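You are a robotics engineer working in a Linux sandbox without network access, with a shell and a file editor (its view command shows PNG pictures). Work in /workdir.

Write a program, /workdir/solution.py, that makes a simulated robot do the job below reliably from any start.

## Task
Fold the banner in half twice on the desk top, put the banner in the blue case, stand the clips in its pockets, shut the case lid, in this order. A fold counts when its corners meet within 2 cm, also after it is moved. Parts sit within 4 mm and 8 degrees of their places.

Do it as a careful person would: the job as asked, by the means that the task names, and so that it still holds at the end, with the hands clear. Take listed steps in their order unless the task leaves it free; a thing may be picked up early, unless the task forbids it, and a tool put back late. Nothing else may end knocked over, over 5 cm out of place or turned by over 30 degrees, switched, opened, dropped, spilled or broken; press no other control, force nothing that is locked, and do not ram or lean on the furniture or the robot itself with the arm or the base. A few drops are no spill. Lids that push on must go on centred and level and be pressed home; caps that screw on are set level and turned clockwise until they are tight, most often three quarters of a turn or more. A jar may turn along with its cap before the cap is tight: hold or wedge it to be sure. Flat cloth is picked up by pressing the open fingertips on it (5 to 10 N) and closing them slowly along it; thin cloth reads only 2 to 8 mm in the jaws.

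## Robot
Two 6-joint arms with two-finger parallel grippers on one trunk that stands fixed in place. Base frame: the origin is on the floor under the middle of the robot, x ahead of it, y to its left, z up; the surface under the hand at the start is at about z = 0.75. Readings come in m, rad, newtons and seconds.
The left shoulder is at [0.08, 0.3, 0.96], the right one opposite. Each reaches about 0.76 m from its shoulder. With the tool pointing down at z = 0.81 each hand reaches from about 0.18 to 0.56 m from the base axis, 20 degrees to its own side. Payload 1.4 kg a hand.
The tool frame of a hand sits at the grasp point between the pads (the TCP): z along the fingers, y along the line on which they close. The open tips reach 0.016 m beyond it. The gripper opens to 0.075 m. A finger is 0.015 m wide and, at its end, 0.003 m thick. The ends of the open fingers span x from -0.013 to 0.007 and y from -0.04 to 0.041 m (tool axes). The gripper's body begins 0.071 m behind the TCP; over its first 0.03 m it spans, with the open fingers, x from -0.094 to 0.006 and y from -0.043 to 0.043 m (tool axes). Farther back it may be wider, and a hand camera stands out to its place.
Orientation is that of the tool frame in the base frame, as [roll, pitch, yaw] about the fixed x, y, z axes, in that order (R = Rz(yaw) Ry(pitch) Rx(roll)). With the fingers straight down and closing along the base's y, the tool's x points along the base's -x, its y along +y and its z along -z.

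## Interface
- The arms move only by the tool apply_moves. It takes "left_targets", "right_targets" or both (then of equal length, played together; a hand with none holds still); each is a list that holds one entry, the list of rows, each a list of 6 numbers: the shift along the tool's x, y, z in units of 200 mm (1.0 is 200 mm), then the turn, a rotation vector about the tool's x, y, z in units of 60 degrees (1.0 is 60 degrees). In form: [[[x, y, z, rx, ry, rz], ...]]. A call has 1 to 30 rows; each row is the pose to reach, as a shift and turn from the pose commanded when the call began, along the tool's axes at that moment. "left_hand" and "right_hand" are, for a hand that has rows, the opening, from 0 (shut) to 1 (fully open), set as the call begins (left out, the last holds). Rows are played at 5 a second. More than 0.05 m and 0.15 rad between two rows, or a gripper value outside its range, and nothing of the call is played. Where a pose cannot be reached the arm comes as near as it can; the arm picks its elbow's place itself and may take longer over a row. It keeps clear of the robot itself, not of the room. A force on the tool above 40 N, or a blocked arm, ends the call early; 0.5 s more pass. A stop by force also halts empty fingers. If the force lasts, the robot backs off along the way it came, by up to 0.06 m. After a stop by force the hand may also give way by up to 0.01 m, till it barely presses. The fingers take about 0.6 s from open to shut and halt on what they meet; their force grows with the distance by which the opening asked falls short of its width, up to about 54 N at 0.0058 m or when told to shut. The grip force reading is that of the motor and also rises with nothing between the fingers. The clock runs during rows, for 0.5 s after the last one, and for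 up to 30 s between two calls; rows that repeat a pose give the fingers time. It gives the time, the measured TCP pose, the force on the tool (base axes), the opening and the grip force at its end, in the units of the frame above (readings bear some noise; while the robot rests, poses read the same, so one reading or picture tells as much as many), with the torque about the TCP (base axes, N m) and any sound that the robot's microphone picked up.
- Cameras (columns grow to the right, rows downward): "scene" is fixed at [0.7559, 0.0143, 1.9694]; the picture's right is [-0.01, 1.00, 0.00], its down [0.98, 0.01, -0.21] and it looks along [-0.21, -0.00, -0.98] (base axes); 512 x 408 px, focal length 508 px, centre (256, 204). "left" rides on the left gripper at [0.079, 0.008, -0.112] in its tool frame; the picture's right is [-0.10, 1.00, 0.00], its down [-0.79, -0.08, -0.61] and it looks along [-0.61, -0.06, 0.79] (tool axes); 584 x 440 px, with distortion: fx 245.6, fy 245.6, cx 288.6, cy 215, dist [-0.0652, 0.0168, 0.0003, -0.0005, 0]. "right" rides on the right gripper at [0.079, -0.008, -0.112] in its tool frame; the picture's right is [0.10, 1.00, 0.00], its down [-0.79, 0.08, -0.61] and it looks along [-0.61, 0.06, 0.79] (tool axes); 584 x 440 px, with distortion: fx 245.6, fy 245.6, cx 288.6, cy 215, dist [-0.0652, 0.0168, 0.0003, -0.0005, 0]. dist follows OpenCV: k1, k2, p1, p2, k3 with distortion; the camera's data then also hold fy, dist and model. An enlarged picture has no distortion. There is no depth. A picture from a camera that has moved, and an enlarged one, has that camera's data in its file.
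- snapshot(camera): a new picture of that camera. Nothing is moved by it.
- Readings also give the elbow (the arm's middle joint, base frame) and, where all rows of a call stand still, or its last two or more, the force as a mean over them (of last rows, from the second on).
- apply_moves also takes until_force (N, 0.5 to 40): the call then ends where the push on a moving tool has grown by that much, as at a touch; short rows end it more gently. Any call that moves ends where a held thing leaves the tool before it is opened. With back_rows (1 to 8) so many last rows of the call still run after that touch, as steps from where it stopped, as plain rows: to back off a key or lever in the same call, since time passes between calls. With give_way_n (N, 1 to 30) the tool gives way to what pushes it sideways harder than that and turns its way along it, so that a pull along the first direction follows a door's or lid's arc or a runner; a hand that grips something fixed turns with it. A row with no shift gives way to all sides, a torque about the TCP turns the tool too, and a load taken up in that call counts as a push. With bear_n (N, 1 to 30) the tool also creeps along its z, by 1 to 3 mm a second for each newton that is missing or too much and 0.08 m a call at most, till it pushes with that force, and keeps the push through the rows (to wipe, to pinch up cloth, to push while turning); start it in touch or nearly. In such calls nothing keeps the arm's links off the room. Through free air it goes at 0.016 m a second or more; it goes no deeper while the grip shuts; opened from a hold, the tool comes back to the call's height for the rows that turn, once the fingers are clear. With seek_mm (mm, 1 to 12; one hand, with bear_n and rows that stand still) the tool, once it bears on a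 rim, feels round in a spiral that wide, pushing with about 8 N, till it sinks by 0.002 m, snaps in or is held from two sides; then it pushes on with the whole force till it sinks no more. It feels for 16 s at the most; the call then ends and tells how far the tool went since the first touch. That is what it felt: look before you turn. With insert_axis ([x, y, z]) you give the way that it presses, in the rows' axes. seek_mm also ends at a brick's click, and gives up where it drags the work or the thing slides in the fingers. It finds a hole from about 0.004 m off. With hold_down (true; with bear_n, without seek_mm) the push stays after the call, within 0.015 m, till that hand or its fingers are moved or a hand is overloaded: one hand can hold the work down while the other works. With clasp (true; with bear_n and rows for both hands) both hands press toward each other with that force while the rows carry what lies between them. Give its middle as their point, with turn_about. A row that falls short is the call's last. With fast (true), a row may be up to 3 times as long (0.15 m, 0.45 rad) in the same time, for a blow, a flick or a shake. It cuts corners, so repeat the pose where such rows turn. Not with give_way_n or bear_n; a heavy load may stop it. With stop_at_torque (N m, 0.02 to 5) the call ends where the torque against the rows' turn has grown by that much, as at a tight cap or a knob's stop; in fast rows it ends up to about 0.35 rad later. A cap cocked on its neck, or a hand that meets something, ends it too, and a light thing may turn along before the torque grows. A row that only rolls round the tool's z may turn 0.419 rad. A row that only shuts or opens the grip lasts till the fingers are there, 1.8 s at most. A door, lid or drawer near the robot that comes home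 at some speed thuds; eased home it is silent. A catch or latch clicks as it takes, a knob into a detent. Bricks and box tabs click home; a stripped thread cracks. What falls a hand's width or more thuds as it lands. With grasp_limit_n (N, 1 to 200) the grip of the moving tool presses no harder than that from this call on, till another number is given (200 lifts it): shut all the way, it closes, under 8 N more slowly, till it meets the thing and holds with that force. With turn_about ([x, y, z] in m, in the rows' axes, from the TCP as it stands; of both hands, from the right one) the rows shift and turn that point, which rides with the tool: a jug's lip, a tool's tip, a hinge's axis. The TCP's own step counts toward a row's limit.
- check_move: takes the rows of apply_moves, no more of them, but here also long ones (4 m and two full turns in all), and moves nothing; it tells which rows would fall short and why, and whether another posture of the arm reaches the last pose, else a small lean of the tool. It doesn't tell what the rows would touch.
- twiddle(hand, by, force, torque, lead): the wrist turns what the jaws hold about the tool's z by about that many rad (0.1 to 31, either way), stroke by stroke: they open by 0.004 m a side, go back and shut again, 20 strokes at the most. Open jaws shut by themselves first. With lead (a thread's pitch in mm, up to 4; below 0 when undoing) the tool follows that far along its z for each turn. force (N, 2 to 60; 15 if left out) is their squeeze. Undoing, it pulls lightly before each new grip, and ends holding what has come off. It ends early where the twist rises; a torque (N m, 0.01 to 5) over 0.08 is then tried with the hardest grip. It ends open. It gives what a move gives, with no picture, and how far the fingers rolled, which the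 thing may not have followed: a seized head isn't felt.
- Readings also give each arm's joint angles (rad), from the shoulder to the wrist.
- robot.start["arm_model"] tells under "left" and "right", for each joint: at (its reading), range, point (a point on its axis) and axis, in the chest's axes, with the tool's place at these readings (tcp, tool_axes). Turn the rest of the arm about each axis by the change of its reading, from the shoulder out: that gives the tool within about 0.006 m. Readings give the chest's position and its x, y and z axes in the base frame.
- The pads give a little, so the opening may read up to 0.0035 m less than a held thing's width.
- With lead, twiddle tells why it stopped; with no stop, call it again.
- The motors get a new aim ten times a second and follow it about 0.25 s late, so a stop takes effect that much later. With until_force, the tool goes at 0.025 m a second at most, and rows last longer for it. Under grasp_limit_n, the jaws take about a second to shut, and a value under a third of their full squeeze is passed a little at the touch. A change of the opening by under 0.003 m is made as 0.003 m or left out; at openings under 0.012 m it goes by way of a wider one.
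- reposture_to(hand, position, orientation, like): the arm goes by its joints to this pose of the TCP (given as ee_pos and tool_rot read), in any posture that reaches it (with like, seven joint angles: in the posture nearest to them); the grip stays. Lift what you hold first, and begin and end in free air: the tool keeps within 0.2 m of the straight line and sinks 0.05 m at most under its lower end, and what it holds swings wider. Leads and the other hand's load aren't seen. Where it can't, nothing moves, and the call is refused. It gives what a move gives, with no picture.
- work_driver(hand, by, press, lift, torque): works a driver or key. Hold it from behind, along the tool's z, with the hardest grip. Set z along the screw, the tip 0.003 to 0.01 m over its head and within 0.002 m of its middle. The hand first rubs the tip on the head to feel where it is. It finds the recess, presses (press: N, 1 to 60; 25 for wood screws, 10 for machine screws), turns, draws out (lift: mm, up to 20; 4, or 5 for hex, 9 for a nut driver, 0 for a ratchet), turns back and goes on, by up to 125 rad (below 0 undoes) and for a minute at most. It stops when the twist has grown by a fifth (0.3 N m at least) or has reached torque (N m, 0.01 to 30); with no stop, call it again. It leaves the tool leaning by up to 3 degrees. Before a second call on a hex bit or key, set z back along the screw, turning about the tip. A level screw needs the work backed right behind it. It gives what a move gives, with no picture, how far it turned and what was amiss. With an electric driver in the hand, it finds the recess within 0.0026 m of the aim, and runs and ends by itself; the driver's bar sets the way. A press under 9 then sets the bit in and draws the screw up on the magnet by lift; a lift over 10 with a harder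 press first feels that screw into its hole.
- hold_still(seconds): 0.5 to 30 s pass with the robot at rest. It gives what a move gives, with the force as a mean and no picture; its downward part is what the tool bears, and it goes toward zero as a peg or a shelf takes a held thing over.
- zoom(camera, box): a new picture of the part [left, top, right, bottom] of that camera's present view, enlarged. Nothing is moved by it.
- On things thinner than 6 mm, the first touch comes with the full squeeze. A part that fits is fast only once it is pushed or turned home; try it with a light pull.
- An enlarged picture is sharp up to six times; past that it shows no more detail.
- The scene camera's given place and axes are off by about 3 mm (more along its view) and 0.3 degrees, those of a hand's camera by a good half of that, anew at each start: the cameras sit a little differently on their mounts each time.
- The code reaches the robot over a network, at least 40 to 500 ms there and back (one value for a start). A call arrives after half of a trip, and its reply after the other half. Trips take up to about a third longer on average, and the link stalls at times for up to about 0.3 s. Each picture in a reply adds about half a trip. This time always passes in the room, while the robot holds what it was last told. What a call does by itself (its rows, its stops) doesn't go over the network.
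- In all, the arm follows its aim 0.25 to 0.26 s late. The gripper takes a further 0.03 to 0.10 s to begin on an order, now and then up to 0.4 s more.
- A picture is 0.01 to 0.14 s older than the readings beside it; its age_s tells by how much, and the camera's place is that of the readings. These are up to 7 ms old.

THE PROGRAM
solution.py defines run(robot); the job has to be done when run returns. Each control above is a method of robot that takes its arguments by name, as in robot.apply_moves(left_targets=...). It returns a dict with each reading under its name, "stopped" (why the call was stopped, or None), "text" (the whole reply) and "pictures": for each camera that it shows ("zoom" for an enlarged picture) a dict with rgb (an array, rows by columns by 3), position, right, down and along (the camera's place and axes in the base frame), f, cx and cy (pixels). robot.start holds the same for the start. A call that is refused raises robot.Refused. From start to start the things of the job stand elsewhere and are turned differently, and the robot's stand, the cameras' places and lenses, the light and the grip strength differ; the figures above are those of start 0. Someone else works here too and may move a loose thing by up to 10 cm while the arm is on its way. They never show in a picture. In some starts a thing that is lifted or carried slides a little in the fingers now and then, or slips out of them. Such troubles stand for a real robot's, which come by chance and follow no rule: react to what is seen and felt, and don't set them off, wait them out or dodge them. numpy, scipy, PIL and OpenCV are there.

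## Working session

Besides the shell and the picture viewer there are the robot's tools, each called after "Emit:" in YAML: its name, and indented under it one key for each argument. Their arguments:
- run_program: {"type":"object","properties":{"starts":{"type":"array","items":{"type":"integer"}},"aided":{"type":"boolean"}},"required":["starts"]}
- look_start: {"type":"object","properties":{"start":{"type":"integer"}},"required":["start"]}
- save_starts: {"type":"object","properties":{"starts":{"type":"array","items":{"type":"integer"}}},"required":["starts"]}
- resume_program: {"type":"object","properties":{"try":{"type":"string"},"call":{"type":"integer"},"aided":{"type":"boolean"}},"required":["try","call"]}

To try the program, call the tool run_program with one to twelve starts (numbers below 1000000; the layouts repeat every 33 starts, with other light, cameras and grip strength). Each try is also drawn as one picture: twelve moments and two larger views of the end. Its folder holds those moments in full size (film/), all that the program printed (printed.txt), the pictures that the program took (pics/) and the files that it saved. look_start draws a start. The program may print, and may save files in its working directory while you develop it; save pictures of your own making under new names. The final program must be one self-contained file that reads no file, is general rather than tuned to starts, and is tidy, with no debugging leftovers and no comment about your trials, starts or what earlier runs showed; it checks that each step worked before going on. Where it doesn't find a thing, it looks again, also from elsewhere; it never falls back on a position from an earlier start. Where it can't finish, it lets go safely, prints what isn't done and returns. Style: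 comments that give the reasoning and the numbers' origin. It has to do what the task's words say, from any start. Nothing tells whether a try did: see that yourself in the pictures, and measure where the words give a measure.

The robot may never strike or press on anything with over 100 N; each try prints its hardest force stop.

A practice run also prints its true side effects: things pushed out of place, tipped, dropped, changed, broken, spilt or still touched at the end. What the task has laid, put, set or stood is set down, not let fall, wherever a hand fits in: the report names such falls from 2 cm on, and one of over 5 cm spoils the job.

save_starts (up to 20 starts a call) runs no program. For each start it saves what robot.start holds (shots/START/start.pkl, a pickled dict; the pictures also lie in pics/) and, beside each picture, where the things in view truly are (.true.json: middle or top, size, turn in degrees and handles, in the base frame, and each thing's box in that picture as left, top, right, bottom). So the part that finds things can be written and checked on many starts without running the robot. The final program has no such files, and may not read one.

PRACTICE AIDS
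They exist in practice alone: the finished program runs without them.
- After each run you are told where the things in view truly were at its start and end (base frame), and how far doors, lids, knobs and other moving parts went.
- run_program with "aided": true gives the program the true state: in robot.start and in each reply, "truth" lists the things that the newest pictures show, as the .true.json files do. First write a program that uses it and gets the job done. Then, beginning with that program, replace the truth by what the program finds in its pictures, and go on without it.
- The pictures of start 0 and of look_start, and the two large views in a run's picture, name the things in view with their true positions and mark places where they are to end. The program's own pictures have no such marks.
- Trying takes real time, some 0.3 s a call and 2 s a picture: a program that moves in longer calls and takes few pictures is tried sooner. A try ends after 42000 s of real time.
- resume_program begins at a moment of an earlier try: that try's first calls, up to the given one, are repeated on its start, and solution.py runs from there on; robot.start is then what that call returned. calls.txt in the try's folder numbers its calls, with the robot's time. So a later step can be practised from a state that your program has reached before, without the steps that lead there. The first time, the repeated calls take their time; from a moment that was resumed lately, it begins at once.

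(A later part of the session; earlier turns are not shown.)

```bash
cd /workdir && cat src/10_motion.py src/48_crew.py
```

```text
import re
from copy import copy
from functools import lru_cache
from itertools import chain, islice, product

import numpy as np
import cv2
from scipy import ndimage
from scipy.optimize import least_squares
from scipy.spatial.transform import Rotation

# ---------------------------------------------------------------------------------------------
# Geometry of the arms
# ---------------------------------------------------------------------------------------------

HANDS = ("left", "right")
SIDE = {"left": 1.0, "right": -1.0}
OTHER = {"left": "right", "right": "left"}
DESK_Z = 0.75
TIP = 0.016  # the fingertips reach this far beyond the TCP
FULL_GAP = 0.075
ROW_TIME, LONGEST_ROW = 0.2, 0.125
UP = np.array([0.0, 0.0, 1.0])
POINTING_DOWN = np.diag([-1.0, 1.0, -1.0])

# Link sizes and joint ranges, read off robot.start["arm_model"].
ARM_ROOT = {hand: np.array([0.06, 0.3 * SIDE[hand]]) for hand in HANDS}
SHOULDER_OUT, SHOULDER_Z = 0.02, 0.96
UPPER_ARM, FOREARM, WRIST_LINK, ELBOW_ZERO = 0.264, 0.2523, 0.074, 0.240
WRIST_TO_TCP = np.array([0.0437, 0.0, 0.1664])
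JOINT_LOW = np.array([-2.58, -1.536, 0.30, -1.536, -1.536, -2.059])
JOINT_HIGH = np.array([2.58, 2.059, 3.054, 1.536, 1.536, 2.059])
# Where there is a choice the elbow is kept bent: stretched, its friction can read as a force of 40 N on the tool.
ELBOW_BENT = 0.58
MOST_TWIST = 1.92  # of the hand's yaw from the arm's own direction: the last joint's range, less a margin
# Friction stops each joint short of its command; this is four fifths of that angle, so as not to overshoot.
JOINT_DRAG = np.radians([0.25, 1.0, 0.8, 0.6, 0.35, 0.6])
# Spheres (x, y, z, radius in the tool's axes) round wrist, gripper, fingers and camera, sized from pictures.
HAND_SPHERES = np.array([[-0.044, 0, -0.166, 0.045], [-0.044, 0, -0.115, 0.052], [-0.04, 0.035, -0.07, 0.035],
                         [-0.04, -0.035, -0.07, 0.035], [-0.02, 0.035, -0.03, 0.022], [-0.02, -0.035, -0.03, 0.022],
                         [-0.003, 0.025, 0.004, 0.012], [-0.003, -0.025, 0.004, 0.012], [0.035, 0, -0.125, 0.022],
                         [0.079, 0, -0.112, 0.025]])
# The robot refuses poses that it reckons too near to itself; these margins cover how its reckoning differs from the spheres.
ARM_ROOM, TRUNK_ROOM = 0.02, 0.015


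class Trouble(Exception):
    """A step failed in a way that the program cannot mend."""


def unit(v):
    return np.asarray(v, float) / (np.linalg.norm(v) + 1e-12)


def norm(v):
    return float(np.linalg.norm(v))


def wrap(angle, period=2 * np.pi):
    return (angle + period / 2) % period - period / 2


def bearing(v):
    return float(np.arctan2(v[1], v[0]))


def heading(angle):
    return np.array([np.cos(angle), np.sin(angle)])


def across(v):
    """The plane vector v turned a quarter turn to the left."""
    return np.array([-v[1], v[0]])


def at(xy, height):
    """The point this high above the desk."""
    return np.array([xy[0], xy[1], DESK_Z + height])


def turn(rotvec):
    return cv2.Rodrigues(np.asarray(rotvec, float))[0]


def yawed(yaw):
    return turn(UP * yaw)


def turn_between(a, b):
    """Rotation vector, in base axes, that takes orientation a to b."""
    return Rotation.from_matrix(b @ a.T).as_rotvec()


def tool(yaw, tilt=0.0, toward=None):
    """Fingers down, closing across the direction yaw, then swung out by tilt toward a bearing."""
    toward = yaw if toward is None else toward
    axis = np.array([np.sin(toward), -np.cos(toward), 0.0])
    return turn(axis * tilt) @ turn(UP * yaw) @ POINTING_DOWN


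def outward(hand, point):
    """The bearing of a point as seen from the arm's first joint."""
    return bearing(np.asarray(point)[:2] - ARM_ROOT[hand])


def joints_for(hand, position, axes):
    """Inverse kinematics: the six joint angles, and by how far (m) the pose is beyond the stretched arm."""
    wrist = position - axes @ WRIST_TO_TCP
    swing = outward(hand, wrist)
    local = turn(-UP * swing) @ axes
    sideways = np.arcsin(np.clip(local[1, 2], -1, 1))
    pitch = np.arctan2(local[0, 2], local[2, 2]) % (2 * np.pi)
    roll = bearing(((turn([0, pitch, 0]) @ turn([-sideways, 0, 0])).T @ local)[:, 0])
    out = norm(wrist[:2] - ARM_ROOT[hand]) - SHOULDER_OUT - WRIST_LINK * np.sin(pitch)
    up = wrist[2] - SHOULDER_Z - WRIST_LINK * np.cos(pitch)
    span = np.hypot(out, up)
    bend = np.arccos(np.clip((span**2 - UPPER_ARM**2 - FOREARM**2) / (2 * UPPER_ARM * FOREARM), -1, 1))
    shoulder = np.arctan2(out, up) - np.arctan2(FOREARM * np.sin(bend), UPPER_ARM + FOREARM * np.cos(bend))
    elbow = bend + ELBOW_ZERO
    joints = np.array([swing, shoulder, elbow, wrap(pitch - shoulder - elbow), sideways, roll])
    return joints, max(0.0, span - UPPER_ARM - FOREARM)


def pose_for(hand, joints):
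    """Forward kinematics."""
    swing, shoulder, elbow, wrist, sideways, roll = joints
    slopes = np.array([shoulder, shoulder + elbow - ELBOW_ZERO, shoulder + elbow + wrist])
    links = np.array([UPPER_ARM, FOREARM, WRIST_LINK])
    centre = np.append(ARM_ROOT[hand] + heading(swing) * (SHOULDER_OUT + links @ np.sin(slopes)),
                       SHOULDER_Z + links @ np.cos(slopes))
    axes = turn(UP * swing) @ turn([0, slopes[2], 0]) @ turn([-sideways, 0, 0]) @ turn(UP * roll)
    return centre + axes @ WRIST_TO_TCP, axes


def jacobian(hand, joints):
    """Shift and turn of the tool (rows) for each joint (columns)."""
    position, axes = pose_for(hand, joints)
    nudged = [pose_for(hand, joints + 1e-5 * step) for step in np.eye(6)]
    return np.array([np.append(p - position, turn_between(axes, r)) for p, r in nudged]).T / 1e-5


def joint_room(hand, position, axes, elbow=ELBOW_BENT):
    """How far (rad) the joint nearest to a limit stays from it at this pose; below 0 if out of reach."""
    joints, beyond = joints_for(hand, position, axes)
    return float(min(*(joints - JOINT_LOW), *(JOINT_HIGH - joints), joints[2] - elbow)) - 10 * beyond


def blend(a, b, share):
    return a[0] + (b[0] - a[0]) * share, turn(turn_between(a[1], b[1]) * share) @ a[1]


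def stride(a, b):
    """The distance between two poses; as in a row's limits, 3 rad count as a metre."""
    return max(norm(b[0] - a[0]), norm(turn_between(a[1], b[1])) / 3)


def within_reach(hand, pose):
    """The pose, with the fingers swung outward as far as it takes to keep the joints off their limits."""
    point, axes = pose
    pivot = np.append(-across(heading(outward(hand, point))), 0)
    best, most = pose, -np.inf
    for tilt in np.arange(0, 1.2, 0.03):
        leaning = turn(pivot * tilt) @ axes
        room = joint_room(hand, point, leaning, elbow=0)
        if room > 0.05:
            return point, leaning
        if room > most + 0.01:
            best, most = (point, leaning), room
    return best


def swung(hand, a, b, share):
    """A pose between a and b on an arc round the arm's root, on which no joint turns the long way round."""
    polar = [np.array([outward(hand, p), norm(p[:2] - ARM_ROOT[hand]), p[2]]) for p, _ in (a, b)]
    swing, radius, z = polar[0] + share * (polar[1] - polar[0])
    joints = [joints_for(hand, *pose)[0] for pose in (a, b)]
    axes = pose_for(hand, joints[0] + share * (joints[1] - joints[0]))[1]
    return np.append(ARM_ROOT[hand] + radius * heading(swing), z), axes


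def arm_spheres(hand, pose):
    """Middles and radii of spheres that hold the arm from the middle of the upper arm on."""
    point, axes = pose
    swing, shoulder, elbow, wrist = joints_for(hand, point, axes)[0][:4]

    def along(slope):
        return np.append(np.sin(slope) * heading(swing), np.cos(slope))

    joint = np.append(ARM_ROOT[hand] + SHOULDER_OUT * heading(swing), SHOULDER_Z) + UPPER_ARM * along(shoulder)
    forearm = joint + np.outer(np.linspace(0, FOREARM, 5), along(shoulder + elbow - ELBOW_ZERO))
    motor = point - axes @ WRIST_TO_TCP + 0.055 * along(shoulder + elbow + wrist - np.pi / 2)
    middles = np.vstack([forearm, motor, point + HAND_SPHERES[:, :3] @ axes.T, joint - 0.1 * along(shoulder)])
    return middles, np.concatenate([[0.065] + [0.05] * 4, [0.042], HAND_SPHERES[:, 3], [0.045]])


def between_arms(poses):
    """How far the two arms stay from each other."""
    (left, left_radii), (right, right_radii) = (arm_spheres(hand, poses[hand]) for hand in HANDS)
    return float((np.linalg.norm(left[:, None] - right, axis=-1) - left_radii[:, None] - right_radii).min())


def off_trunk(hand, pose):
    """How far the hand stays from the beam that carries the arms, whose size is that which check_move keeps off."""
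    middles, radii = arm_spheres(hand, pose)
    return float((np.linalg.norm(np.maximum(np.abs(middles) - [0.166, 0.44, 0.871], 0), axis=1) - radii).min())


def off_desk(hand, pose):
    """How far the gripper's body and the camera stay above the desk."""
    middles, radii = arm_spheres(hand, pose)
    return float((middles[:, 2] - radii)[radii >= 0.025].min() - DESK_Z)


def yaw_of(axes):
    """The yaw that tool() was given, for a tool that leans by less than a quarter turn."""
    lean = np.cross(axes[:, 2], -UP)
    return bearing(turn(unit(lean) * np.arccos(np.clip(-axes[2, 2], -1, 1))) @ -axes[:, 0])


def upright(hand, point, yaw=None, room=0.15):
    """The pose at a point with the fingers as near to vertical as the reach allows."""
    point, out = np.array(point, float), outward(hand, point)
    yaw = out if yaw is None else out + np.clip(wrap(yaw - out), -1.8, 1.8)
    poses = [(point, tool(yaw, tilt, out)) for tilt in np.arange(0, 1.6, 0.04)]
    rooms = [min(joint_room(hand, *pose), room) for pose in poses]
    return poses[int(np.argmax(rooms))]


def fingertips(pose):
    return pose[0] + TIP * pose[1][:, 2]


def fingertips_at(hand, point, axes):
    """The pose with the fingertips at a point, its axes turned and swung outward no more than the joints require."""
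    out = outward(hand, point)
    twist = wrap(yaw_of(axes) - out)
    axes = yawed(np.clip(twist, -MOST_TWIST, MOST_TWIST) - twist) @ axes
    best, most = None, -np.inf
    for tilt in np.arange(0, 1.6, 0.04):
        leaning = turn(np.append(-across(heading(out)), 0) * tilt) @ axes
        pose = point - TIP * leaning[:, 2], leaning
        room = joint_room(hand, *pose)
        if room > 0.11:
            return pose
        if room > most + 0.01:
            best, most = pose, room
    return best


def both_at(places, axes):
    """Poses for both hands' fingertips at these places, leaning apart as far as the arms need room."""
    pivot = np.append(across(unit((places["left"] - places["right"])[:2])), 0)
    best, most = None, -np.inf
    for lean in np.arange(0, 0.71, 0.1):
        poses = {hand: fingertips_at(hand, places[hand], turn(pivot * lean * SIDE[hand]) @ axes[hand]) for hand in HANDS}
        room = between_arms(poses)
        if room > ARM_ROOM:
            return poses
        if room > most:
            best, most = poses, room
    return best


class Arms:
    """Moves the hands to true poses in the base frame, making up for the joints' zero errors and friction."""

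    def __init__(self, robot):
        self.robot = robot
        self.state = robot.start
        self.zero_error = {hand: np.zeros(6) for hand in HANDS}
        self.sent, self.aim, self.lead = {}, {}, {}
        self.clicks, self.adrift = 0, set()
        for hand in HANDS:
            self.take_reading_as_aim(hand)

    def reading(self, hand):
        axes = Rotation.from_euler("xyz", self.state[hand + "_tool_rot"]).as_matrix()
        return np.array(self.state[hand + "_ee_pos"]), axes

    def joints(self, hand):
        return joints_for(hand, *self.reading(hand))[0] + self.zero_error[hand]

    def pose(self, hand):
        return pose_for(hand, self.joints(hand))

    def gap(self, hand):
        return self.state[hand + "_finger_gap"]

    def set_zero_error(self, hand, zero_error):
        self.aim[hand] = pose_for(hand, joints_for(hand, *self.aim[hand])[0] + zero_error - self.zero_error[hand])
        self.zero_error[hand] = zero_error

    def take_reading_as_aim(self, hand):
        self.sent[hand], self.aim[hand], self.lead[hand] = self.reading(hand), self.pose(hand), np.zeros(6)

    def regain(self, hand):
        """Rows count from the commanded pose, which is unknown after a row fell short: this sets it anew, in free air."""
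        if hand in self.adrift:
            point, axes = self.sent[hand]
            self.state = self.robot.reposture_to(hand=hand, position=point.tolist(), like=list(self.state[hand + "_joint angles"]),
                                                 orientation=Rotation.from_matrix(axes).as_euler("xyz").tolist())
            self.adrift.remove(hand)

    def _commands(self, hand, poses):
        """The poses to ask for: each joint's command leads by its drag in the direction in which it moves."""
        commands, before = [], joints_for(hand, *self.aim[hand])[0]
        for pose in poses:
            joints, lead = joints_for(hand, *pose)[0], self.lead[hand]
            self.lead[hand] = np.clip(lead + 3 * (joints - before), np.minimum(lead, -JOINT_DRAG), np.maximum(lead, JOINT_DRAG))
            commands.append(pose_for(hand, np.clip(joints + self.lead[hand] - self.zero_error[hand], JOINT_LOW, JOINT_HIGH)))
            before = joints
        return commands

    def _play(self, rows, gaps=None, **options):
        """One call of apply_moves. Returns why it ended early, if it did."""
        commands = {hand: self._commands(hand, poses) for hand, poses in rows.items()}
        for hand, poses in commands.items():
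            origin, axes = self.sent[hand]
            options[hand + "_targets"] = [[
                (axes.T @ (p - origin) / 0.2).tolist() + (axes.T @ turn_between(axes, r) / (np.pi / 3)).tolist()
                for p, r in poses]]
            if max(map(stride, [self.sent[hand]] + poses, poses)) > 0.049:
                options["fast"] = True
        for hand, gap in (gaps or {}).items():
            options[hand + "_hand"] = float(np.clip(gap / FULL_GAP, 0, 1))
        self.state = self.robot.apply_moves(**options)
        self.clicks += "click" in self.state["text"]
        stopped = self.state["stopped"]
        if "out of reach" in self.state["text"]:
            stopped = "a row fell short"
            self.adrift |= set(rows)
        for hand, poses in rows.items():
            if stopped:
                self.take_reading_as_aim(hand)
            else:
                self.sent[hand], self.aim[hand] = commands[hand][-1], poses[-1]
        return stopped

    def follow(self, paths, speed=0.2, gaps=None, wait=0, **options):
        """Move the hands in step through their waypoints; speed is in m/s, or a list with one for each leg."""
        legs = len(next(iter(paths.values())))
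        rows = {hand: [] for hand in paths}
        for leg, pace in enumerate(np.broadcast_to(speed, legs)):
            ends = {hand: (path[leg - 1] if leg else self.aim[hand], path[leg]) for hand, path in paths.items()}
            count = max(1, int(np.ceil(max(stride(*pair) for pair in ends.values()) / (ROW_TIME * pace))))
            shares = np.arange(1, count + 1) / count
            if leg == legs - 1 and pace > 0.15:
                shares = np.insert(shares, -1, 1 - 0.25 / count)  # a gentle stop, as the wrist trails
            for hand, pair in ends.items():
                rows[hand] += [within_reach(hand, blend(*pair, share)) for share in shares]
        return self.play(rows, gaps, wait, **options)

    def play(self, rows, gaps=None, wait=0, despite=("arm was blocked",), **options):
        """Any number of rows; a hand that has fewer waits for the other.

        A stop for one of the reasons in despite, which a sticking joint can also set off, is passed over once.
        """
        count = max(map(len, rows.values())) + wait
        steps = {hand: [self.aim[hand]] for hand in rows}
        for index in range(count):
            ends = {hand: (steps[hand][-1], poses[min(index, len(poses) - 1)]) for hand, poses in rows.items()}
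            parts = 1 + int(max(stride(*pair) for pair in ends.values()) / LONGEST_ROW)
            for hand, pair in ends.items():
                steps[hand] += [blend(*pair, part / parts) for part in range(1, parts + 1)]
        for first in range(1, len(next(iter(steps.values()))), 30):
            stopped = self._play({hand: poses[first:first + 30] for hand, poses in steps.items()}, gaps, **options)
            row = re.search(r"in row (\d+)", stopped or "")
            if row and any(reason in stopped for reason in despite):
                rest = {hand: poses[min(first + int(row[1]), len(poses)) - 1:] for hand, poses in steps.items()}
                return self.play(rest, gaps, despite=(), **options)
            if stopped:
                return stopped
        return None

    def go(self, hand, *waypoints, gap=None, **options):
        return self.follow({hand: list(waypoints)}, gaps=None if gap is None else {hand: gap}, **options)

    def grip(self, gaps, **options):
        return self.play({hand: [self.aim[hand]] for hand in gaps}, gaps, **options)

    def settle(self, hands, tolerance=0.001, tries=4):
        """Nudge the joints' commands till the hands, which must be free of contact, rest at their aims."""
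        for _ in range(tries):
            off = [hand for hand in hands if stride(self.pose(hand), self.aim[hand]) > tolerance]
            if not off:
                return
            for hand in off:
                miss = joints_for(hand, *self.aim[hand])[0] - self.joints(hand)
                way = np.sign(miss)
                # A joint sticks till its command is a whole drag ahead; what it already has of that counts.
                lead = way * np.maximum(way * (self.lead[hand] + miss), 0.8 * JOINT_DRAG)
                self.lead[hand] = np.where(np.abs(miss) > 0.001, lead, self.lead[hand])
            self.play({hand: [self.aim[hand]] for hand in off})
# ---------------------------------------------------------------------------------------------
# Getting about
# ---------------------------------------------------------------------------------------------

TRAVEL_HEIGHT = 0.14  # of the TCP, clear of the case's walls, the clips and the crumpled banner


def raised(pose, by):
    return pose[0] + UP * by, pose[1]


class Crew:
    """Arms and eyes together: what every step of the job builds on."""

    def __init__(self, arms, eyes):
        self.arms, self.eyes = arms, eyes

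    @property
    def case(self):
        return self.eyes.case

    @property
    def edge(self):
        """The desk's near edge, which the case stands a little way behind."""
        return self.eyes.first_case.place[0] - 0.175

    def route(self, hand, goal, height, pace):
        """Rows to a goal: up, round and down, drawn back toward the robot as far as the open lid requires."""
        start = self.arms.aim[hand]

        def aloft(pose, back):
            point = np.append(pose[0][:2], max(pose[0][2], DESK_Z + height))
            if back == 0:
                return within_reach(hand, (point, pose[1]))
            out = point[:2] - ARM_ROOT[hand]
            point[:2] -= unit(out) * np.clip(norm(out) - 0.28, 0, back)
            return upright(hand, point, yaw_of(pose[1]))

        def leg(a, b, speed, between=blend):
            count = int(np.ceil(stride(a, b) / (ROW_TIME * min(speed, pace)) - 0.01))
            return [within_reach(hand, between(a, b, step / count)) for step in range(1, count + 1)]

        best, most = None, -np.inf
        enough = min(0.035, *(self.case.clearance(hand, pose, walls=False) - 0.003 for pose in (start, goal)))
        for back in (0, 0.06, 0.12, 0.2, 0.3):
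            corners = [start, aloft(start, 0), aloft(start, back), aloft(goal, back), aloft(goal, 0), goal]
            # The arm trails its rows and so cuts corners, which matters most on the way up and down.
            rows = leg(*corners[0:2], 0.22) + leg(*corners[1:3], 0.3)
            rows += leg(*corners[2:4], 0.42, lambda a, b, share: swung(hand, a, b, share))
            rows += leg(*corners[3:5], 0.3) + leg(*corners[4:6], 0.18) + [within_reach(hand, goal)]
            room = min(self.case.clearance(hand, pose, walls=False) for pose in rows)
            if room > most:
                best, most = rows, room
            if room >= enough:
                break
        if most < 0.015: log('TIGHT ROUTE', hand, round(most, 3), round(enough, 3))
        return best

    def travel(self, goals, gaps=None, height=TRAVEL_HEIGHT, wait=0, pace=0.5):
        rows = {hand: self.route(hand, goal, height, pace) for hand, goal in goals.items()}
        return self.arms.play(self.in_turn(rows) if len(rows) == 2 else rows, gaps, wait)

    def in_turn(self, rows):
        """Both hands' rows, with one hand setting off later if the arms would otherwise meet on the way."""
        def room(rows):
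            count = max(map(len, rows.values()))
            return min(between_arms({hand: poses[min(k, len(poses) - 1)] for hand, poses in rows.items()}) for k in range(count))

        orders = [{**rows, hand: [self.arms.aim[hand]] * delay + rows[hand]} for delay in (0, 3, 6, 12, 24) for hand in HANDS]
        return max(orders, key=lambda order: round(min(room(order), ARM_ROOM + 0.01), 2))

    def park(self, hands=HANDS):
        """Draw the hands back; should that be stopped, they go one by one."""
        for group in [hands] + [[hand] for hand in 2 * tuple(hands)]:
            away = {hand: PARKED[hand] for hand in group if stride(self.arms.aim[hand], PARKED[hand]) > 0.01}
            if away:
                self.travel(away)
        for hand in hands:
            if stride(self.arms.aim[hand], PARKED[hand]) > 0.01:
                raise Trouble(f"the {hand} arm is blocked")
            self.arms.regain(hand)

    def other_views(self):
        """Pictures of the desk from the hands, for what the scene camera doesn't show. They start and end parked."""
        for hand, ys in (("left", (0.55, 0.25)), ("right", (-0.4, -0.1))):
            for y in ys:
                self.arms.go(hand, looking_pose(hand, at([0.25, y], 0.28), at([0.48, y], 0)), speed=0.3, wait=1)
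                camera = self.eyes.from_hand(hand)
                self.arms.go(hand, PARKED[hand], speed=0.3)
                yield camera

    def locate_case(self):
        """Find the case: where it was, else anywhere, else with the hands' cameras."""
        eyes = self.eyes
        if self.case and eyes.check_case(self.case):
            return
        if not (eyes.find_case(eyes.scene()) or any(map(eyes.find_case, self.other_views()))):
            raise Trouble("the open case is not to be seen")
```

```bash
cd /workdir && cat src/50_cloth.py src/55_spread.py
```

```text
# ---------------------------------------------------------------------------------------------
# Handling cloth
# ---------------------------------------------------------------------------------------------

PINCH_DEPTH = 0.02  # the arm gives about 0.4 N for each millimetre, so this presses with some 8 N
LAYER = 0.002  # what each layer adds to a stack's height
HANG_BACK = 0.065  # the banner hangs this far before the place to which its lower edge is drawn
# Kinds of pinch: the angle from a tip's inward direction at which the fingers best close, how far off that they may be,
# and what a radian off costs. Closing along an edge raises a pleat, which runs in from that edge as a fold does.
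ROUGH = (0.0, 1.4, 1.0)
SPIKE = (np.pi / 2, 1.6, 1.5)
PLEAT = (np.pi / 2, 0.25, 5.0)
SCOOP = (0.0, 0.1, 0.0)
# Openings: a small pinch takes no other layer of a heap along, a larger one more surely raises a loop from flat cloth.
ON_HEAP, ON_TIP, ON_FLAT, ON_PACKET = 0.04, 0.048, 0.055, 0.07


class Pinch:
    """A way for a hand to pinch the cloth at a tip of its outline.

    One fingertip stands on the cloth, the other on the desk just outside it. The hand follows inward as they close,
    so the first stays where it is and the second pushes all layers up between them.
    Closing across a tip, the hand stays where it is.
    """

    def __init__(self, hand, tip, yaw, tilt, opening, stack):
        self.hand, self.tip, self.yaw, self.tilt, self.opening, self.stack = hand, tip, yaw, tilt, opening, stack
        closing = across(heading(yaw))
        self.closing = closing if closing @ tip.inward >= 0 else -closing
        straight = self.closing @ tip.inward
        self.scoop = min(1.0, np.sqrt(2) * straight) if straight > 0.25 else 0.0
        # The fingers' middle keeps 16 mm inside an edge along which they close, the outer one 7 mm outside the one it pushes.
        aside = min(0.016 / np.sin(tip.angle / 2), 0.024) * (tip.inward - straight * self.closing)
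        self.inset = self.scoop * (opening / 2 - 0.007) * self.closing + aside
        self.sweep = self.scoop * opening / 2 * self.closing
        self.cost, self.slip, self.depth = 0.0, np.zeros(2), PINCH_DEPTH

    @property
    def anchor(self):
        """The place on the cloth that the fingertips hold."""
        return self.tip.place + self.inset + self.sweep + self.slip

    def keep_behind(self, edge):
        """Move in so that no finger goes over the desk's edge, where it would catch. Returns by how much."""
        short = max(0.0, edge + 0.015 + abs(self.closing[0]) * self.opening / 2 - self.tip.place[0] - self.inset[0])
        self.inset = self.inset + [short, 0]
        return short

    def pose(self, rise, shift=(0, 0), shut=0.0):
        """The pose with the fingertips this far above the desk, once the fingers have shut by that share."""
        # The inner fingertip stands higher by the stack, so that the outer one stays on the desk under all layers.
        lean = self.scoop * self.stack / max(self.opening * (1 - shut), 0.02)
        axes = turn(np.append(-across(self.closing), 0) * lean) @ tool(self.yaw, self.tilt)
        return at(self.tip.place + self.inset + shift + shut * self.sweep, rise) - TIP * axes[:, 2], axes


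class Lane:
    """A strip of the desk along which the banner is drawn out; its trailing edge comes to rest at the origin."""

    def __init__(self, origin, slant, cost=0.0):
        self.origin, self.slant, self.cost = np.array(origin), slant, cost
        self.ahead, self.left = heading(slant), across(heading(slant))

    @classmethod
    def behind(cls, tips):
        """The lane that starts at an end of the banner, given as its left and right tip."""
        return cls((tips[0].place + tips[1].place) / 2, bearing(tips[0].place - tips[1].place) - np.pi / 2)

    def point(self, ahead, left=0.0):
        return self.origin + ahead * self.ahead + left * self.left

    def local(self, way):
        return np.array([way @ self.ahead, way @ self.left])

    def sides(self, ahead, width):
        """The places that far ahead on the left and the right edge of a cloth in the lane."""
        return [Tip.side(self.point(ahead, side * width / 2), -side * self.left) for side in (1, -1)]

    def corner(self, ahead, left):
        """The corner there of a rectangle that lies in the lane from its origin on."""
        return Tip.square(self.point(ahead, left), (-1 if ahead else 1) * self.ahead - np.sign(left) * self.left)


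class Grasp:
    """Both hands holding the banner: their axes in a lane along x, how far left of its middle each is, the cloth's drop.

    For the banner to hang level, a hand that holds it nearer to its end has to be higher by its lift.
    """

    def __init__(self, axes, lefts, drop, lifts=None):
        self.axes, self.lefts, self.drop, self.lifts = axes, lefts, drop, lifts or dict.fromkeys(HANDS, 0.0)

    @classmethod
    def of(cls, pinches, length):
        """The grasp that keeps these pinches as they are to the cloth, which is this long behind their tips."""
        end = Lane.behind([p.tip for p in pinches])
        holds = {p.hand: end.local(p.anchor - end.origin) for p in pinches}
        inset = np.mean([ahead for ahead, _ in holds.values()])
        return cls({p.hand: tool(p.yaw - end.slant, p.tilt) for p in pinches},
                   {hand: left - 0.001 * SIDE[hand] for hand, (_, left) in holds.items()},
                   length - inset, {hand: inset - ahead for hand, (ahead, _) in holds.items()})

    @property
    def span(self):
        return self.lefts["left"] - self.lefts["right"]

    def turned(self, slant):
        return {hand: yawed(slant) @ axes for hand, axes in self.axes.items()}

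    def poses(self, lane, ahead, height):
        hanging = np.clip(height / 0.1 - 0.5, 0, 1)
        return both_at({hand: at(lane.point(ahead, left), height + hanging * self.lifts[hand]) for hand, left in self.lefts.items()},
                       self.turned(lane.slant))

    def grazing(self):
        """Ahead and height from the hang on: the lower edge grazes the desk, so it trails instead of tucking under."""
        return [(-HANG_BACK, self.drop + 0.03), (-0.015, self.drop - 0.02), (0.125, max(self.drop - 0.1, 0.03))]


class ClothPlanner(Crew):
    """Chooses pinches and lanes that the arms can manage. Costs count roughly in radians of awkwardness."""

    def pinch_choices(self, hand, tip, opening, kind=None, layers=1):
        """The pinches that the arm can make at a tip, best first. A narrow tip is simply taken between the fingers."""
        best, leeway, price = kind or (ROUGH if tip.angle > np.radians(50) else SPIKE)
        out, choices = outward(hand, tip.place), []
        askews = [askew for askew in np.arange(-7, 9) * np.pi / 16 if abs(abs(askew) - best) < leeway]
        for askew, side in product(askews, (-1, 1)):
            yaw, off = out + wrap(bearing(tip.inward) + askew + side * np.pi / 2 - out), abs(askew) - best
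            for tilt in (0, 0.15, 0.3, 0.45, 0.6, 0.75, -0.2, -0.4) if abs(yaw - out) < JOINT_HIGH[5] else ():
                pinch = Pinch(hand, tip, yaw, tilt, opening, layers * LAYER)
                pinch.cost = price * abs(off) + 0.2 * abs(yaw - out) + 2 * abs(tilt) + 40 * pinch.keep_behind(self.edge)
                if self.can_make(pinch):
                    choices.append(pinch)
        return sorted(choices, key=lambda pinch: pinch.cost)

    def can_make(self, pinch):
        hand, down = pinch.hand, pinch.pose(0)
        return (all(joint_room(hand, *pose) > 0.08 for pose in (pinch.pose(-0.015, shut=1), pinch.pose(0.04), down))
                and off_trunk(hand, pinch.pose(-PINCH_DEPTH)) > TRUNK_ROOM - 0.005 and self.case.clearance(hand, down) > 0.01
                and off_desk(hand, down) > 0.008
                and min(self.case.clearance(hand, pose, walls=False) for pose in (down, pinch.pose(0.1))) > 0.03)

    def pairs(self, tips, *how):
        """The two hands' pinches at these tips that leave room between the arms, best first, one for each pair of yaws."""
        choices, yaws = [self.pinch_choices(hand, tip, *how) for hand, tip in zip(HANDS, tips)], set()
        for pair in sorted(product(*choices), key=pinching_cost)[:1500]:
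            if (pair[0].yaw, pair[1].yaw) not in yaws and all(
                    between_arms({p.hand: p.pose(rise, shut=shut) for p in pair}) > ARM_ROOM for rise, shut in ((0, 1), (0.05, 0))):
                yaws.add((pair[0].yaw, pair[1].yaw))
                yield pair

    def best_pair(self, ends, *how):
        """The best pinches at any of these pairs of tips, or None."""
        return min((pair for tips in ends for pair in islice(self.pairs(tips, *how), 1)), key=pinching_cost, default=None)

    def lanes(self, widths, depth, slants, backs=(0.06,)):
        """Lanes between the case and the row of clips for a cloth with this near and far width and this depth.

        It stays behind the desk's edge by one of backs, and as far from the robot's beam, which the hands' cameras would meet.
        """
        beside, lanes = self.case.place[1] + CASE_HALF, []
        for slant, back in product(slants, backs):
            spots = np.array([Lane([0, 0], slant).point(ahead, side * width / 2) for ahead, width in zip((0, depth), widths) for side in (1, -1)])
            for apart in np.arange(0.04, max(0.59 - np.ptp(spots[:, 1]), 0.05), 0.04):
                origin = [max(self.edge, 0.24) + back, beside + apart] - spots.min(0)
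                lanes.append(Lane(origin, slant, 12 * max(0.0, 0.08 - apart) + 0.2 * abs(slant)))
        return sorted(lanes, key=lambda lane: lane.cost)

    def strain(self, grasp, lane, ahead, height):
        """What a station costs: much where room is lacking, and a little where the hands have to leave the grasp's axes."""
        poses = grasp.poses(lane, ahead, height)
        lacks, bent = [ARM_ROOM - between_arms(poses)], 0.0
        for hand, axes in grasp.turned(lane.slant).items():
            pose = poses[hand]
            lacks += [TRUNK_ROOM - off_trunk(hand, pose), 0.012 - off_desk(hand, pose), 0.1 * (0.05 - joint_room(hand, *pose)),
                      0.03 - self.case.clearance(hand, pose, walls=False), 0.015 - self.case.clearance(hand, pose)]
            bent += norm(turn_between(pose[1], axes))
        return 200 * np.maximum(lacks, 0).sum() + bent * (1.5 if height < 0.03 else 0.2)

    def best_lane(self, grasp, lanes, stations, onward, least=np.inf):
        """The cheapest lane, or None if none costs under least, and its cost; onward tells that of the next step there."""
        best = None
        for lane in lanes:
            cost = lane.cost
            for station in stations:
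                cost += self.strain(grasp, lane, *station) if cost < least else 0
            cost += onward(lane) if cost < least else 0
            if cost < least:
                best, least = lane, cost
        return best, least


def pinching_cost(pinches):
    return sum(pinch.cost for pinch in pinches) if pinches else 10.0


class ClothHands(ClothPlanner):
    """The moves that spreading, folding and stowing have in common."""

    def holds(self, hand, least=0.0004):
        """Shut on nothing the jaws read up to 1 mm, mostly 0; a layer adds about 0.8 mm."""
        return least < self.arms.gap(hand) < 0.025

    def look(self):
        self.park()
        views = map(self.eyes.banner, chain([None], self.other_views()))
        view = next((view for view in views if view.found), None)
        if view is None:
            raise Trouble("the banner is not to be seen on the desk")
        dbg_view(view, self)
        return view

    def pinch(self, pinches, flat=False):
        """Make these pinches; one that comes up empty is made once more, larger. Returns whether all hold."""
        arms, open_hands = self.arms, list(pinches)
        if self.travel({p.hand: p.pose(0.04) for p in pinches}, {p.hand: p.opening for p in pinches}, 0.12, wait=1):
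            return False
        for _ in range(2):
            if self._press_and_close(open_hands):
                return False
            open_hands = [p for p in open_hands if not self.holds(p.hand, 0.0011)]
            if not open_hands:
                return True
            for p in open_hands:
                vars(p).update(vars(Pinch(p.hand, p.tip, p.yaw, p.tilt, min(p.opening + 0.015, FULL_GAP), p.stack)))
                p.inset = p.inset + (0 if flat else 0.012) * p.tip.inward
                p.keep_behind(self.edge)
            arms.grip({p.hand: p.opening for p in open_hands})
            arms.follow({p.hand: [p.pose(0.04)] for p in open_hands}, 0.1, wait=1)
        return False

    def _press_and_close(self, pinches):
        """Returns why it was stopped, if it was."""
        arms = self.arms
        stopped = arms.follow({p.hand: [p.pose(0.012)] for p in pinches}, 0.1, wait=1)
        # Going on the same way, the joints keep the same lag, so what is off here can be taken out on the way down.
        shifts = {p.hand: (p.pose(0.012)[0] - arms.pose(p.hand)[0])[:2] for p in pinches}
        stopped = stopped or arms.follow({p.hand: [p.pose(-p.depth, shifts[p.hand])] for p in pinches}, 0.07)
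        if stopped:
            return stopped
        for p in pinches:
            p.slip = (arms.pose(p.hand)[0] - p.pose(0)[0])[:2]
        dbg_pinch(self, pinches, 'press')
        for share in (1 / 3, 2 / 3, 1):
            stopped = stopped or arms.play({p.hand: [p.pose(-p.depth, shifts[p.hand], share)] for p in pinches},
                                           {p.hand: p.opening * (1 - share) for p in pinches}, grasp_limit_n=30)
            # Cloth that shifts between closing fingers is reported as lost; whether it is shows in the end.
            stopped = None if "left the tool" in (stopped or "") else stopped
        dbg_pinch(self, pinches, 'shut')
        arms.follow({p.hand: [p.pose(0.025, shut=1)] for p in pinches}, 0.12, {p.hand: 0 for p in pinches}, wait=1,
                    despite=("left the tool", "arm was blocked"))
        dbg_pinch(self, pinches, 'up')
        return stopped

    def release(self, ways, opening=0.06):
        """Open the fingers, each hand going its way meanwhile so that the pinched loop can unroll there, and lift them."""
        arms, starts = self.arms, dict(self.arms.aim)
        for share in (0.5, 1):
            # Where the closing line slopes, the hand rises by what the lower finger would sink.
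            shifts = {hand: share * opening / 2 * np.append(way, abs(starts[hand][1][2, 1])) for hand, way in ways.items()}
            arms.play({hand: [within_reach(hand, (starts[hand][0] + shift, starts[hand][1]))] for hand, shift in shifts.items()},
                      dict.fromkeys(ways, share * opening), despite=("left the tool", "arm was blocked"))
        arms.follow({hand: [raised(arms.aim[hand], 0.05)] for hand in ways}, 0.1)

    def let_go(self):
        """Set down what the hands hold, in the middle of the free desk if it hangs from them, and draw them back."""
< truncated lines 268-272 >
....38], 0.0)
            height = max(arms.aim[hand][0][2] for hand in holding) - DESK_Z
            grasp = Grasp(dict.fromkeys(HANDS, POINTING_DOWN), {hand: 0.11 * SIDE[hand] for hand in HANDS}, height)
            path = [grasp.poses(lane, 0.12 * (1 - share), share * height + 0.015) for share in (0.8, 0.4, 0)]
            arms.follow({hand: [poses[hand] for poses in path] for hand in holding}, 0.2)
        shut = [hand for hand in HANDS if arms.gap(hand) < 0.025 and stride(arms.aim[hand], PARKED[hand]) > 0.01]
        if shut:
            arms.grip(dict.fromkeys(shut, 0.04))
        self.park()

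    def carry(self, stations, speed=0.2, **options):
        """Both hands through a list of pairs of poses. Returns whether both still hold."""
        stopped = self.arms.follow({hand: [station[hand] for station in stations] for hand in HANDS}, speed, **options)
        return not stopped and all(map(self.holds, HANDS))

    def span(self):
        return norm(fingertips(self.arms.pose("left")) - fingertips(self.arms.pose("right")))

    def hang(self, grasp, lane):
        """Lift what both hands hold off the desk, turning the pair to face along the lane. Returns whether they hold."""
        starts = [fingertips(self.arms.aim[hand]) for hand in HANDS]
        middle, slant = (starts[0] + starts[1]) / 2, wrap(bearing(starts[0] - starts[1]) - np.pi / 2)
        goal = at(lane.point(-HANG_BACK, np.mean(list(grasp.lefts.values()))), grasp.drop + 0.06)
        spans = [norm((starts[0] - starts[1])[:2]), grasp.span]
        before = {hand: yawed(-slant) @ self.arms.aim[hand][1] for hand in HANDS}
        stations = []
        for share in np.linspace(0, 1, 7)[1:]:
            # The pair turns before it is high, where the forearms would be in each other's way.
            turned = min(1.0, 1.5 * share)
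            way = Lane((middle + (goal - middle) * share)[:2], slant + (lane.slant - slant) * turned)
            axes = {hand: turn(turn_between(before[hand], grasp.axes[hand]) * turned) @ before[hand] for hand in HANDS}
            lefts = {hand: SIDE[hand] * np.interp(share, [0, 1], spans) / 2 for hand in HANDS}
            stations.append(Grasp(axes, lefts, 0, grasp.lifts).poses(way, 0, middle[2] - DESK_Z + (goal[2] - middle[2]) * share**0.8))
        return self.carry(stations, 0.25)

    def shake(self, swings, beats=5):
        """Rows to and fro are near the second sway of the hanging cloth: it whips, and layers that cling fall open."""
        rows = {hand: [within_reach(hand, (self.arms.aim[hand][0] + swing * share, self.arms.aim[hand][1]))
                       for share in (1, 0) * beats] for hand, swing in swings.items()}
        return not self.arms.play(rows, wait=8) and all(map(self.holds, swings))

    def shake_out(self, lane, by=None, beats=5):
        by = by or self.swing
        return self.shake({hand: np.append(by * lane.ahead - 0.005 * SIDE[hand] * lane.left, -0.02) for hand in HANDS}, beats)
# ---------------------------------------------------------------------------------------------
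# Spreading the banner out
# ---------------------------------------------------------------------------------------------

DIAGONAL = np.hypot(LONG, SHORT)
GRIP_INSET = 0.03  # a roughly pinched corner is held about this far in
DROPS = {SHORT: LONG - GRIP_INSET, LONG: SHORT - GRIP_INSET, DIAGONAL: LONG * SHORT / DIAGONAL}
SLANTS = np.arange(-0.9, 0.61, 0.15)
APEX_ASIDE = (LONG**2 - SHORT**2) / (2 * DIAGONAL)  # of the free corners from the diagonal's middle


def length_held(span):
    """Which of the banner's lengths lies between hands that have it taut this far apart."""
    return min(DROPS, key=lambda length: abs(length - 2 * GRIP_INSET - span))


def trailing_corner(lane, span):
    """Where the corner comes to rest that is a short side from the right hand's, when the banner is laid by a longer length."""
    return lane.corner(0, -APEX_ASIDE if length_held(span) == DIAGONAL else -LONG / 2)


class Spreader(ClothHands):
    """Opens the heap out: by a corner, then by the diagonal, then by a short side.

    Each time the banner is hung and laid down again, the part that hung lowest trails behind, smooth and easy to take.
    """

    def take_any(self, view):
        """Pinch the tip that is most like a corner. Returns the hand that holds it, or None."""
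        def unlikeness(tip):
            return tip.angle - 5 * norm(tip.place - view.middle)

        tips = sorted(view.tips, key=unlikeness)[:4] + [view.tip_toward([-1, side]) for side in (-1, 0, 1)]
        choices = [choice for tip, hand in product(tips, HANDS) for choice in self.pinch_choices(hand, tip, ON_HEAP)[:1]]
        # A tip that has been tried in vain gives way to another.
        pinch = min(choices, default=None, key=lambda choice: unlikeness(choice.tip) + 0.3 * choice.cost + 0.3 * (choice.hand == "right")
                    + sum(norm(choice.tip.place - place) < 0.03 for place in self.tried))
        if pinch is None:
            raise Trouble("the banner is out of reach")
        self.tried.append(pinch.tip.place)
        return pinch.hand if self.pinch([pinch]) else None

    def take_trailing(self, hand, expected, height, least=0.0):
        """Look from above for the tip that trails about there, and pinch it while the other hand keeps its hold."""
        arms, other = self.arms, self.arms.aim[OTHER[hand]]
        above = at(np.maximum(expected.place, [0.31, -1]), height)
        hovers = [upright(hand, above, outward(hand, above) + twist) for twist in (0, 0.4, -0.4, 0.8, -0.8)]
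        hover = max(hovers, key=lambda pose: round(min(between_arms({hand: pose, OTHER[hand]: other}), 2 * ARM_ROOM), 2))
        if self.travel({hand: hover}, {hand: FULL_GAP}, 0.12, wait=2):
            return False
        view = self.eyes.banner_near(hand, expected.place, LAYER, 0.22)
        dbg_view(view, self)
        tip = view.found and view.tip_toward(-expected.inward)
        if not (tip and view.seen[tip.index]):
            view = self.eyes.banner()
            dbg_view(view, self)
            tip = view.found and view.tip_toward(-expected.inward)
        if not tip:
            return False
        log('trailing', hand[0], 'exp', mm(expected.place), 'off', mm(tip.place - expected.place), 'from holder', mm(norm(tip.place - other[0][:2])))
        if norm(tip.place - other[0][:2]) < least:
            return False
        choices = [choice for choice in self.pinch_choices(hand, tip, ON_TIP)[:40] if all(
            between_arms({hand: choice.pose(rise), OTHER[hand]: other}) > ARM_ROOM for rise in (0, 0.1))]
        return bool(choices) and self.pinch(choices[:1])

    def take_tail(self, holder):
        """Hung by any point, the banner's lowest point is a corner: lay that down sideways for the other hand to take."""
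        arms, way = self.arms, np.array([0.0, SIDE[holder]])
        # Clear of the case, and where one hand can hold it high and the other reach it.
        beside = self.case.place[1]
        y = max(beside + 0.19, -0.13) if holder == "left" else np.clip(beside + 0.4, 0.03, 0.22)
        place = np.array([max(self.edge + 0.12, 0.36), y])

        def station(point, height, lean=0.0):
            # Leaning the way it goes, the hand leaves room over the tail.
            axes = turn(np.append(across(way), 0) * lean) @ tool(outward(holder, point))
            return fingertips_at(holder, at(point, height), axes)

        midway = (fingertips(arms.aim[holder])[:2] + place + 0.1 * way) / 2
        if arms.go(holder, station(midway, 0.3), station(place, 0.52), speed=0.3, wait=2):
            return False
        if not self.shake({holder: np.append(self.swing * way, -0.03)}):
            return False
        dbg_hung(self, 'single', holder)
        path = [station(place + along * way, height, lean) for along, height, lean in ((0.1, 0.42, 0), (0.26, 0.28, 0.3), (0.38, 0.2, 0.6))]
        if arms.go(holder, *path, speed=0.3) or not self.holds(holder):
            return False
        return self.take_trailing(OTHER[holder], Tip.square(place + 0.04 * way, way), 0.2)

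    def take_diagonal(self, view):
        """Each hand in turn takes the lowest corner, till the two hold opposite ones. Returns the grasp, or None."""
        holder = self.take_any(view)
        for least in (0.41, 0.41, 0.39, 0.0):
            grasp = holder and self.take_tail(holder) and self.stretch(DIAGONAL)
            if not grasp or grasp.span > least:
                return grasp
            self.arms.grip({holder: 0.05})
            self.park([holder])
            holder = OTHER[holder]

    def stretch(self, least):
        """Lift the banner with both hands and draw it taut; least is the shortest length that they should hold.

        Returns the grasp, or None.
        """
        arms = self.arms
        slant = bearing(arms.aim["left"][0] - arms.aim["right"][0]) - np.pi / 2
        # Hands that point nearly along their arms take least room; a twisted grip does no harm at this stage.
        axes = {hand: tool(np.clip(wrap(yaw_of(arms.aim[hand][1]) - slant) + 0.4 * SIDE[hand], -0.7, 0.7) - 0.4 * SIDE[hand])
                for hand in HANDS}

        def grasp(span, held):
            return Grasp(axes, {hand: SIDE[hand] * span / 2 for hand in HANDS}, DROPS[held])

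        span = max(least - 0.17, 0.17)
        lane = Lane([max(self.edge + 0.07, 0.3), max(self.case.place[1] + 0.37, 0.0)], 0.0)
        if not self.hang(grasp(span, least), lane):
            return None
        # The arms are soft: where the hands no longer follow, the cloth is taut.
        lags = []
        while span < DIAGONAL and span - self.span() < 0.022:
            span += 0.025
            if not self.carry([grasp(span, least).poses(lane, -HANG_BACK, DROPS[least] + 0.06)], 0.1):
                return None
            lags.append(span - self.span())
        span = self.span() - 0.008
        log('taut', mm(span), 'lags', mm(lags)); dbg_hung(self, 'taut')
        taut = grasp(span, length_held(span))
        return taut if self.carry([taut.poses(lane, -HANG_BACK, taut.drop + 0.07)]) else None

    def ease_of_first_fold(self, lane):
        """Hands that both point to the left can afterwards turn the banner to the right, as the second fold needs it."""
        return min((pinching_cost(pair) + sum(p.yaw < lane.slant for p in pair) for pair in
                    islice(self.pairs(lane.sides(LONG / 2, SHORT), ON_FLAT, PLEAT), 8)), default=pinching_cost(None))

    def plan_lay(self, grasp):
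        """The lane and the stations in it for laying the banner down away from the robot, as far as the arms reach."""
        held, best, least = length_held(grasp.span), None, np.inf
        if held == SHORT:
            onward, fars = self.ease_of_first_fold, (0.34, 0.31)
            lanes = self.lanes((held, held), fars[0], SLANTS, (0.02, 0.06))
        else:
            def onward(lane):
                return pinching_cost(self.pinch_choices("left", trailing_corner(lane, grasp.span), ON_TIP)[:1])

            fars = (min(grasp.drop, 0.26),)
            lanes = self.lanes((2 * APEX_ASIDE if held == DIAGONAL else held, held), fars[0], SLANTS)
        onward = lru_cache(None)(onward)
        for short, far in enumerate(fars):
            stations = grasp.grazing() + [(far, max(grasp.drop - far - 0.01, 0.02)), (far, 0.012)]
            lane, cost = self.best_lane(grasp, lanes, [stations[-1], stations[0]], onward, least - short)
            if lane:
                best, least = (lane, stations), cost + short
        log('lane', mm(best[0].origin), round(best[0].slant, 2), 'far', round(best[1][-1][0], 2), 'cost', round(least, 1))
        return best

    def lay(self, grasp):
        """Shake the banner and lay it down. Returns the lane, or None."""
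        lane, stations = self.plan_lay(grasp)
        if not (self.carry([grasp.poses(lane, -HANG_BACK, grasp.drop + 0.07)]) and self.shake_out(lane)):
            return None
        dbg_hung(self, 'shaken')
        laid = self.carry([grasp.poses(lane, *station) for station in stations], 0.17)
        if laid and length_held(grasp.span) == SHORT: laid = dbg_ear(self, grasp, lane, stations)
        return lane if laid else None

    def lay_by_short_side(self, grasp):
        """The right hand keeps its corner and the left takes the one next to it. Returns the lane, or None."""
        for _ in range(4):
            lane = grasp and self.lay(grasp)
            if not lane:
                break
            if length_held(grasp.span) == SHORT:
                self.release(dict.fromkeys(HANDS, 0.6 * lane.ahead), 0.05)
                return lane
            self.release({"left": 0.6 * lane.ahead}, 0.05)
            corner = Tip.square(trailing_corner(lane, grasp.span).place, unit(lane.ahead + 0.5 * lane.left))
            if self.take_trailing("left", corner, 0.17, 0.2):
                grasp = self.stretch(SHORT)
            else:
                self.park(["left"])
                grasp = self.holds("right") and self.take_tail("right") and self.stretch(DIAGONAL)
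        return None

    @staticmethod
    def clean_edge(view, lane):
        """The trailing edge's two corners if they are square, a short side apart and joined by a straight outline, or None."""
        edge = Lane.behind([view.tip_toward(side * lane.left - lane.ahead) for side in (1, -1)])
        corners = [view.corner(edge.corner(0, side * SHORT / 2), 0.03) for side in (1, -1)]
        if None in corners:
            return None
        bends = np.abs((view.stretch(corners[0].index, corners[1].index) - corners[0].place) @ edge.ahead).max()
        off = norm(corners[0].place - corners[1].place) - SHORT
        log('edge', mm(corners[0].place), mm(corners[1].place), 'off', mm(off), 'bends', mm(bends), 'missing', mm([c.missing for c in corners]))
        return corners if -0.025 < off < 0.012 and bends < 0.015 and max(corner.missing for corner in corners) < 0.009 else None

    def spread(self, rounds, make_room):
        """Returns the two near corners once a short side lies smooth there, or None."""
        lane, repeats, self.tried = None, 0, []
        for done in range(rounds + 1):
            if lane is None:
                make_room()
            view, pair = self.look(), None
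            corners = lane and self.clean_edge(view, lane)
            if corners or done == rounds:
                return corners
            if lane and repeats < 2:
                near = [view.tip_toward(0.5 * side * lane.left - lane.ahead) for side in (1, -1)]
                pair = self.best_pair([near], ON_TIP) if 0.22 < norm(near[0].place - near[1].place) < 0.43 else None
            repeats = repeats + 1 if pair else 0
            log('ROUND', 'edge' if pair else 'diagonal')
            lane = self.lay_by_short_side((self.pinch(pair) and self.stretch(SHORT)) if pair else self.take_diagonal(view)) or None
            self.let_go()
```

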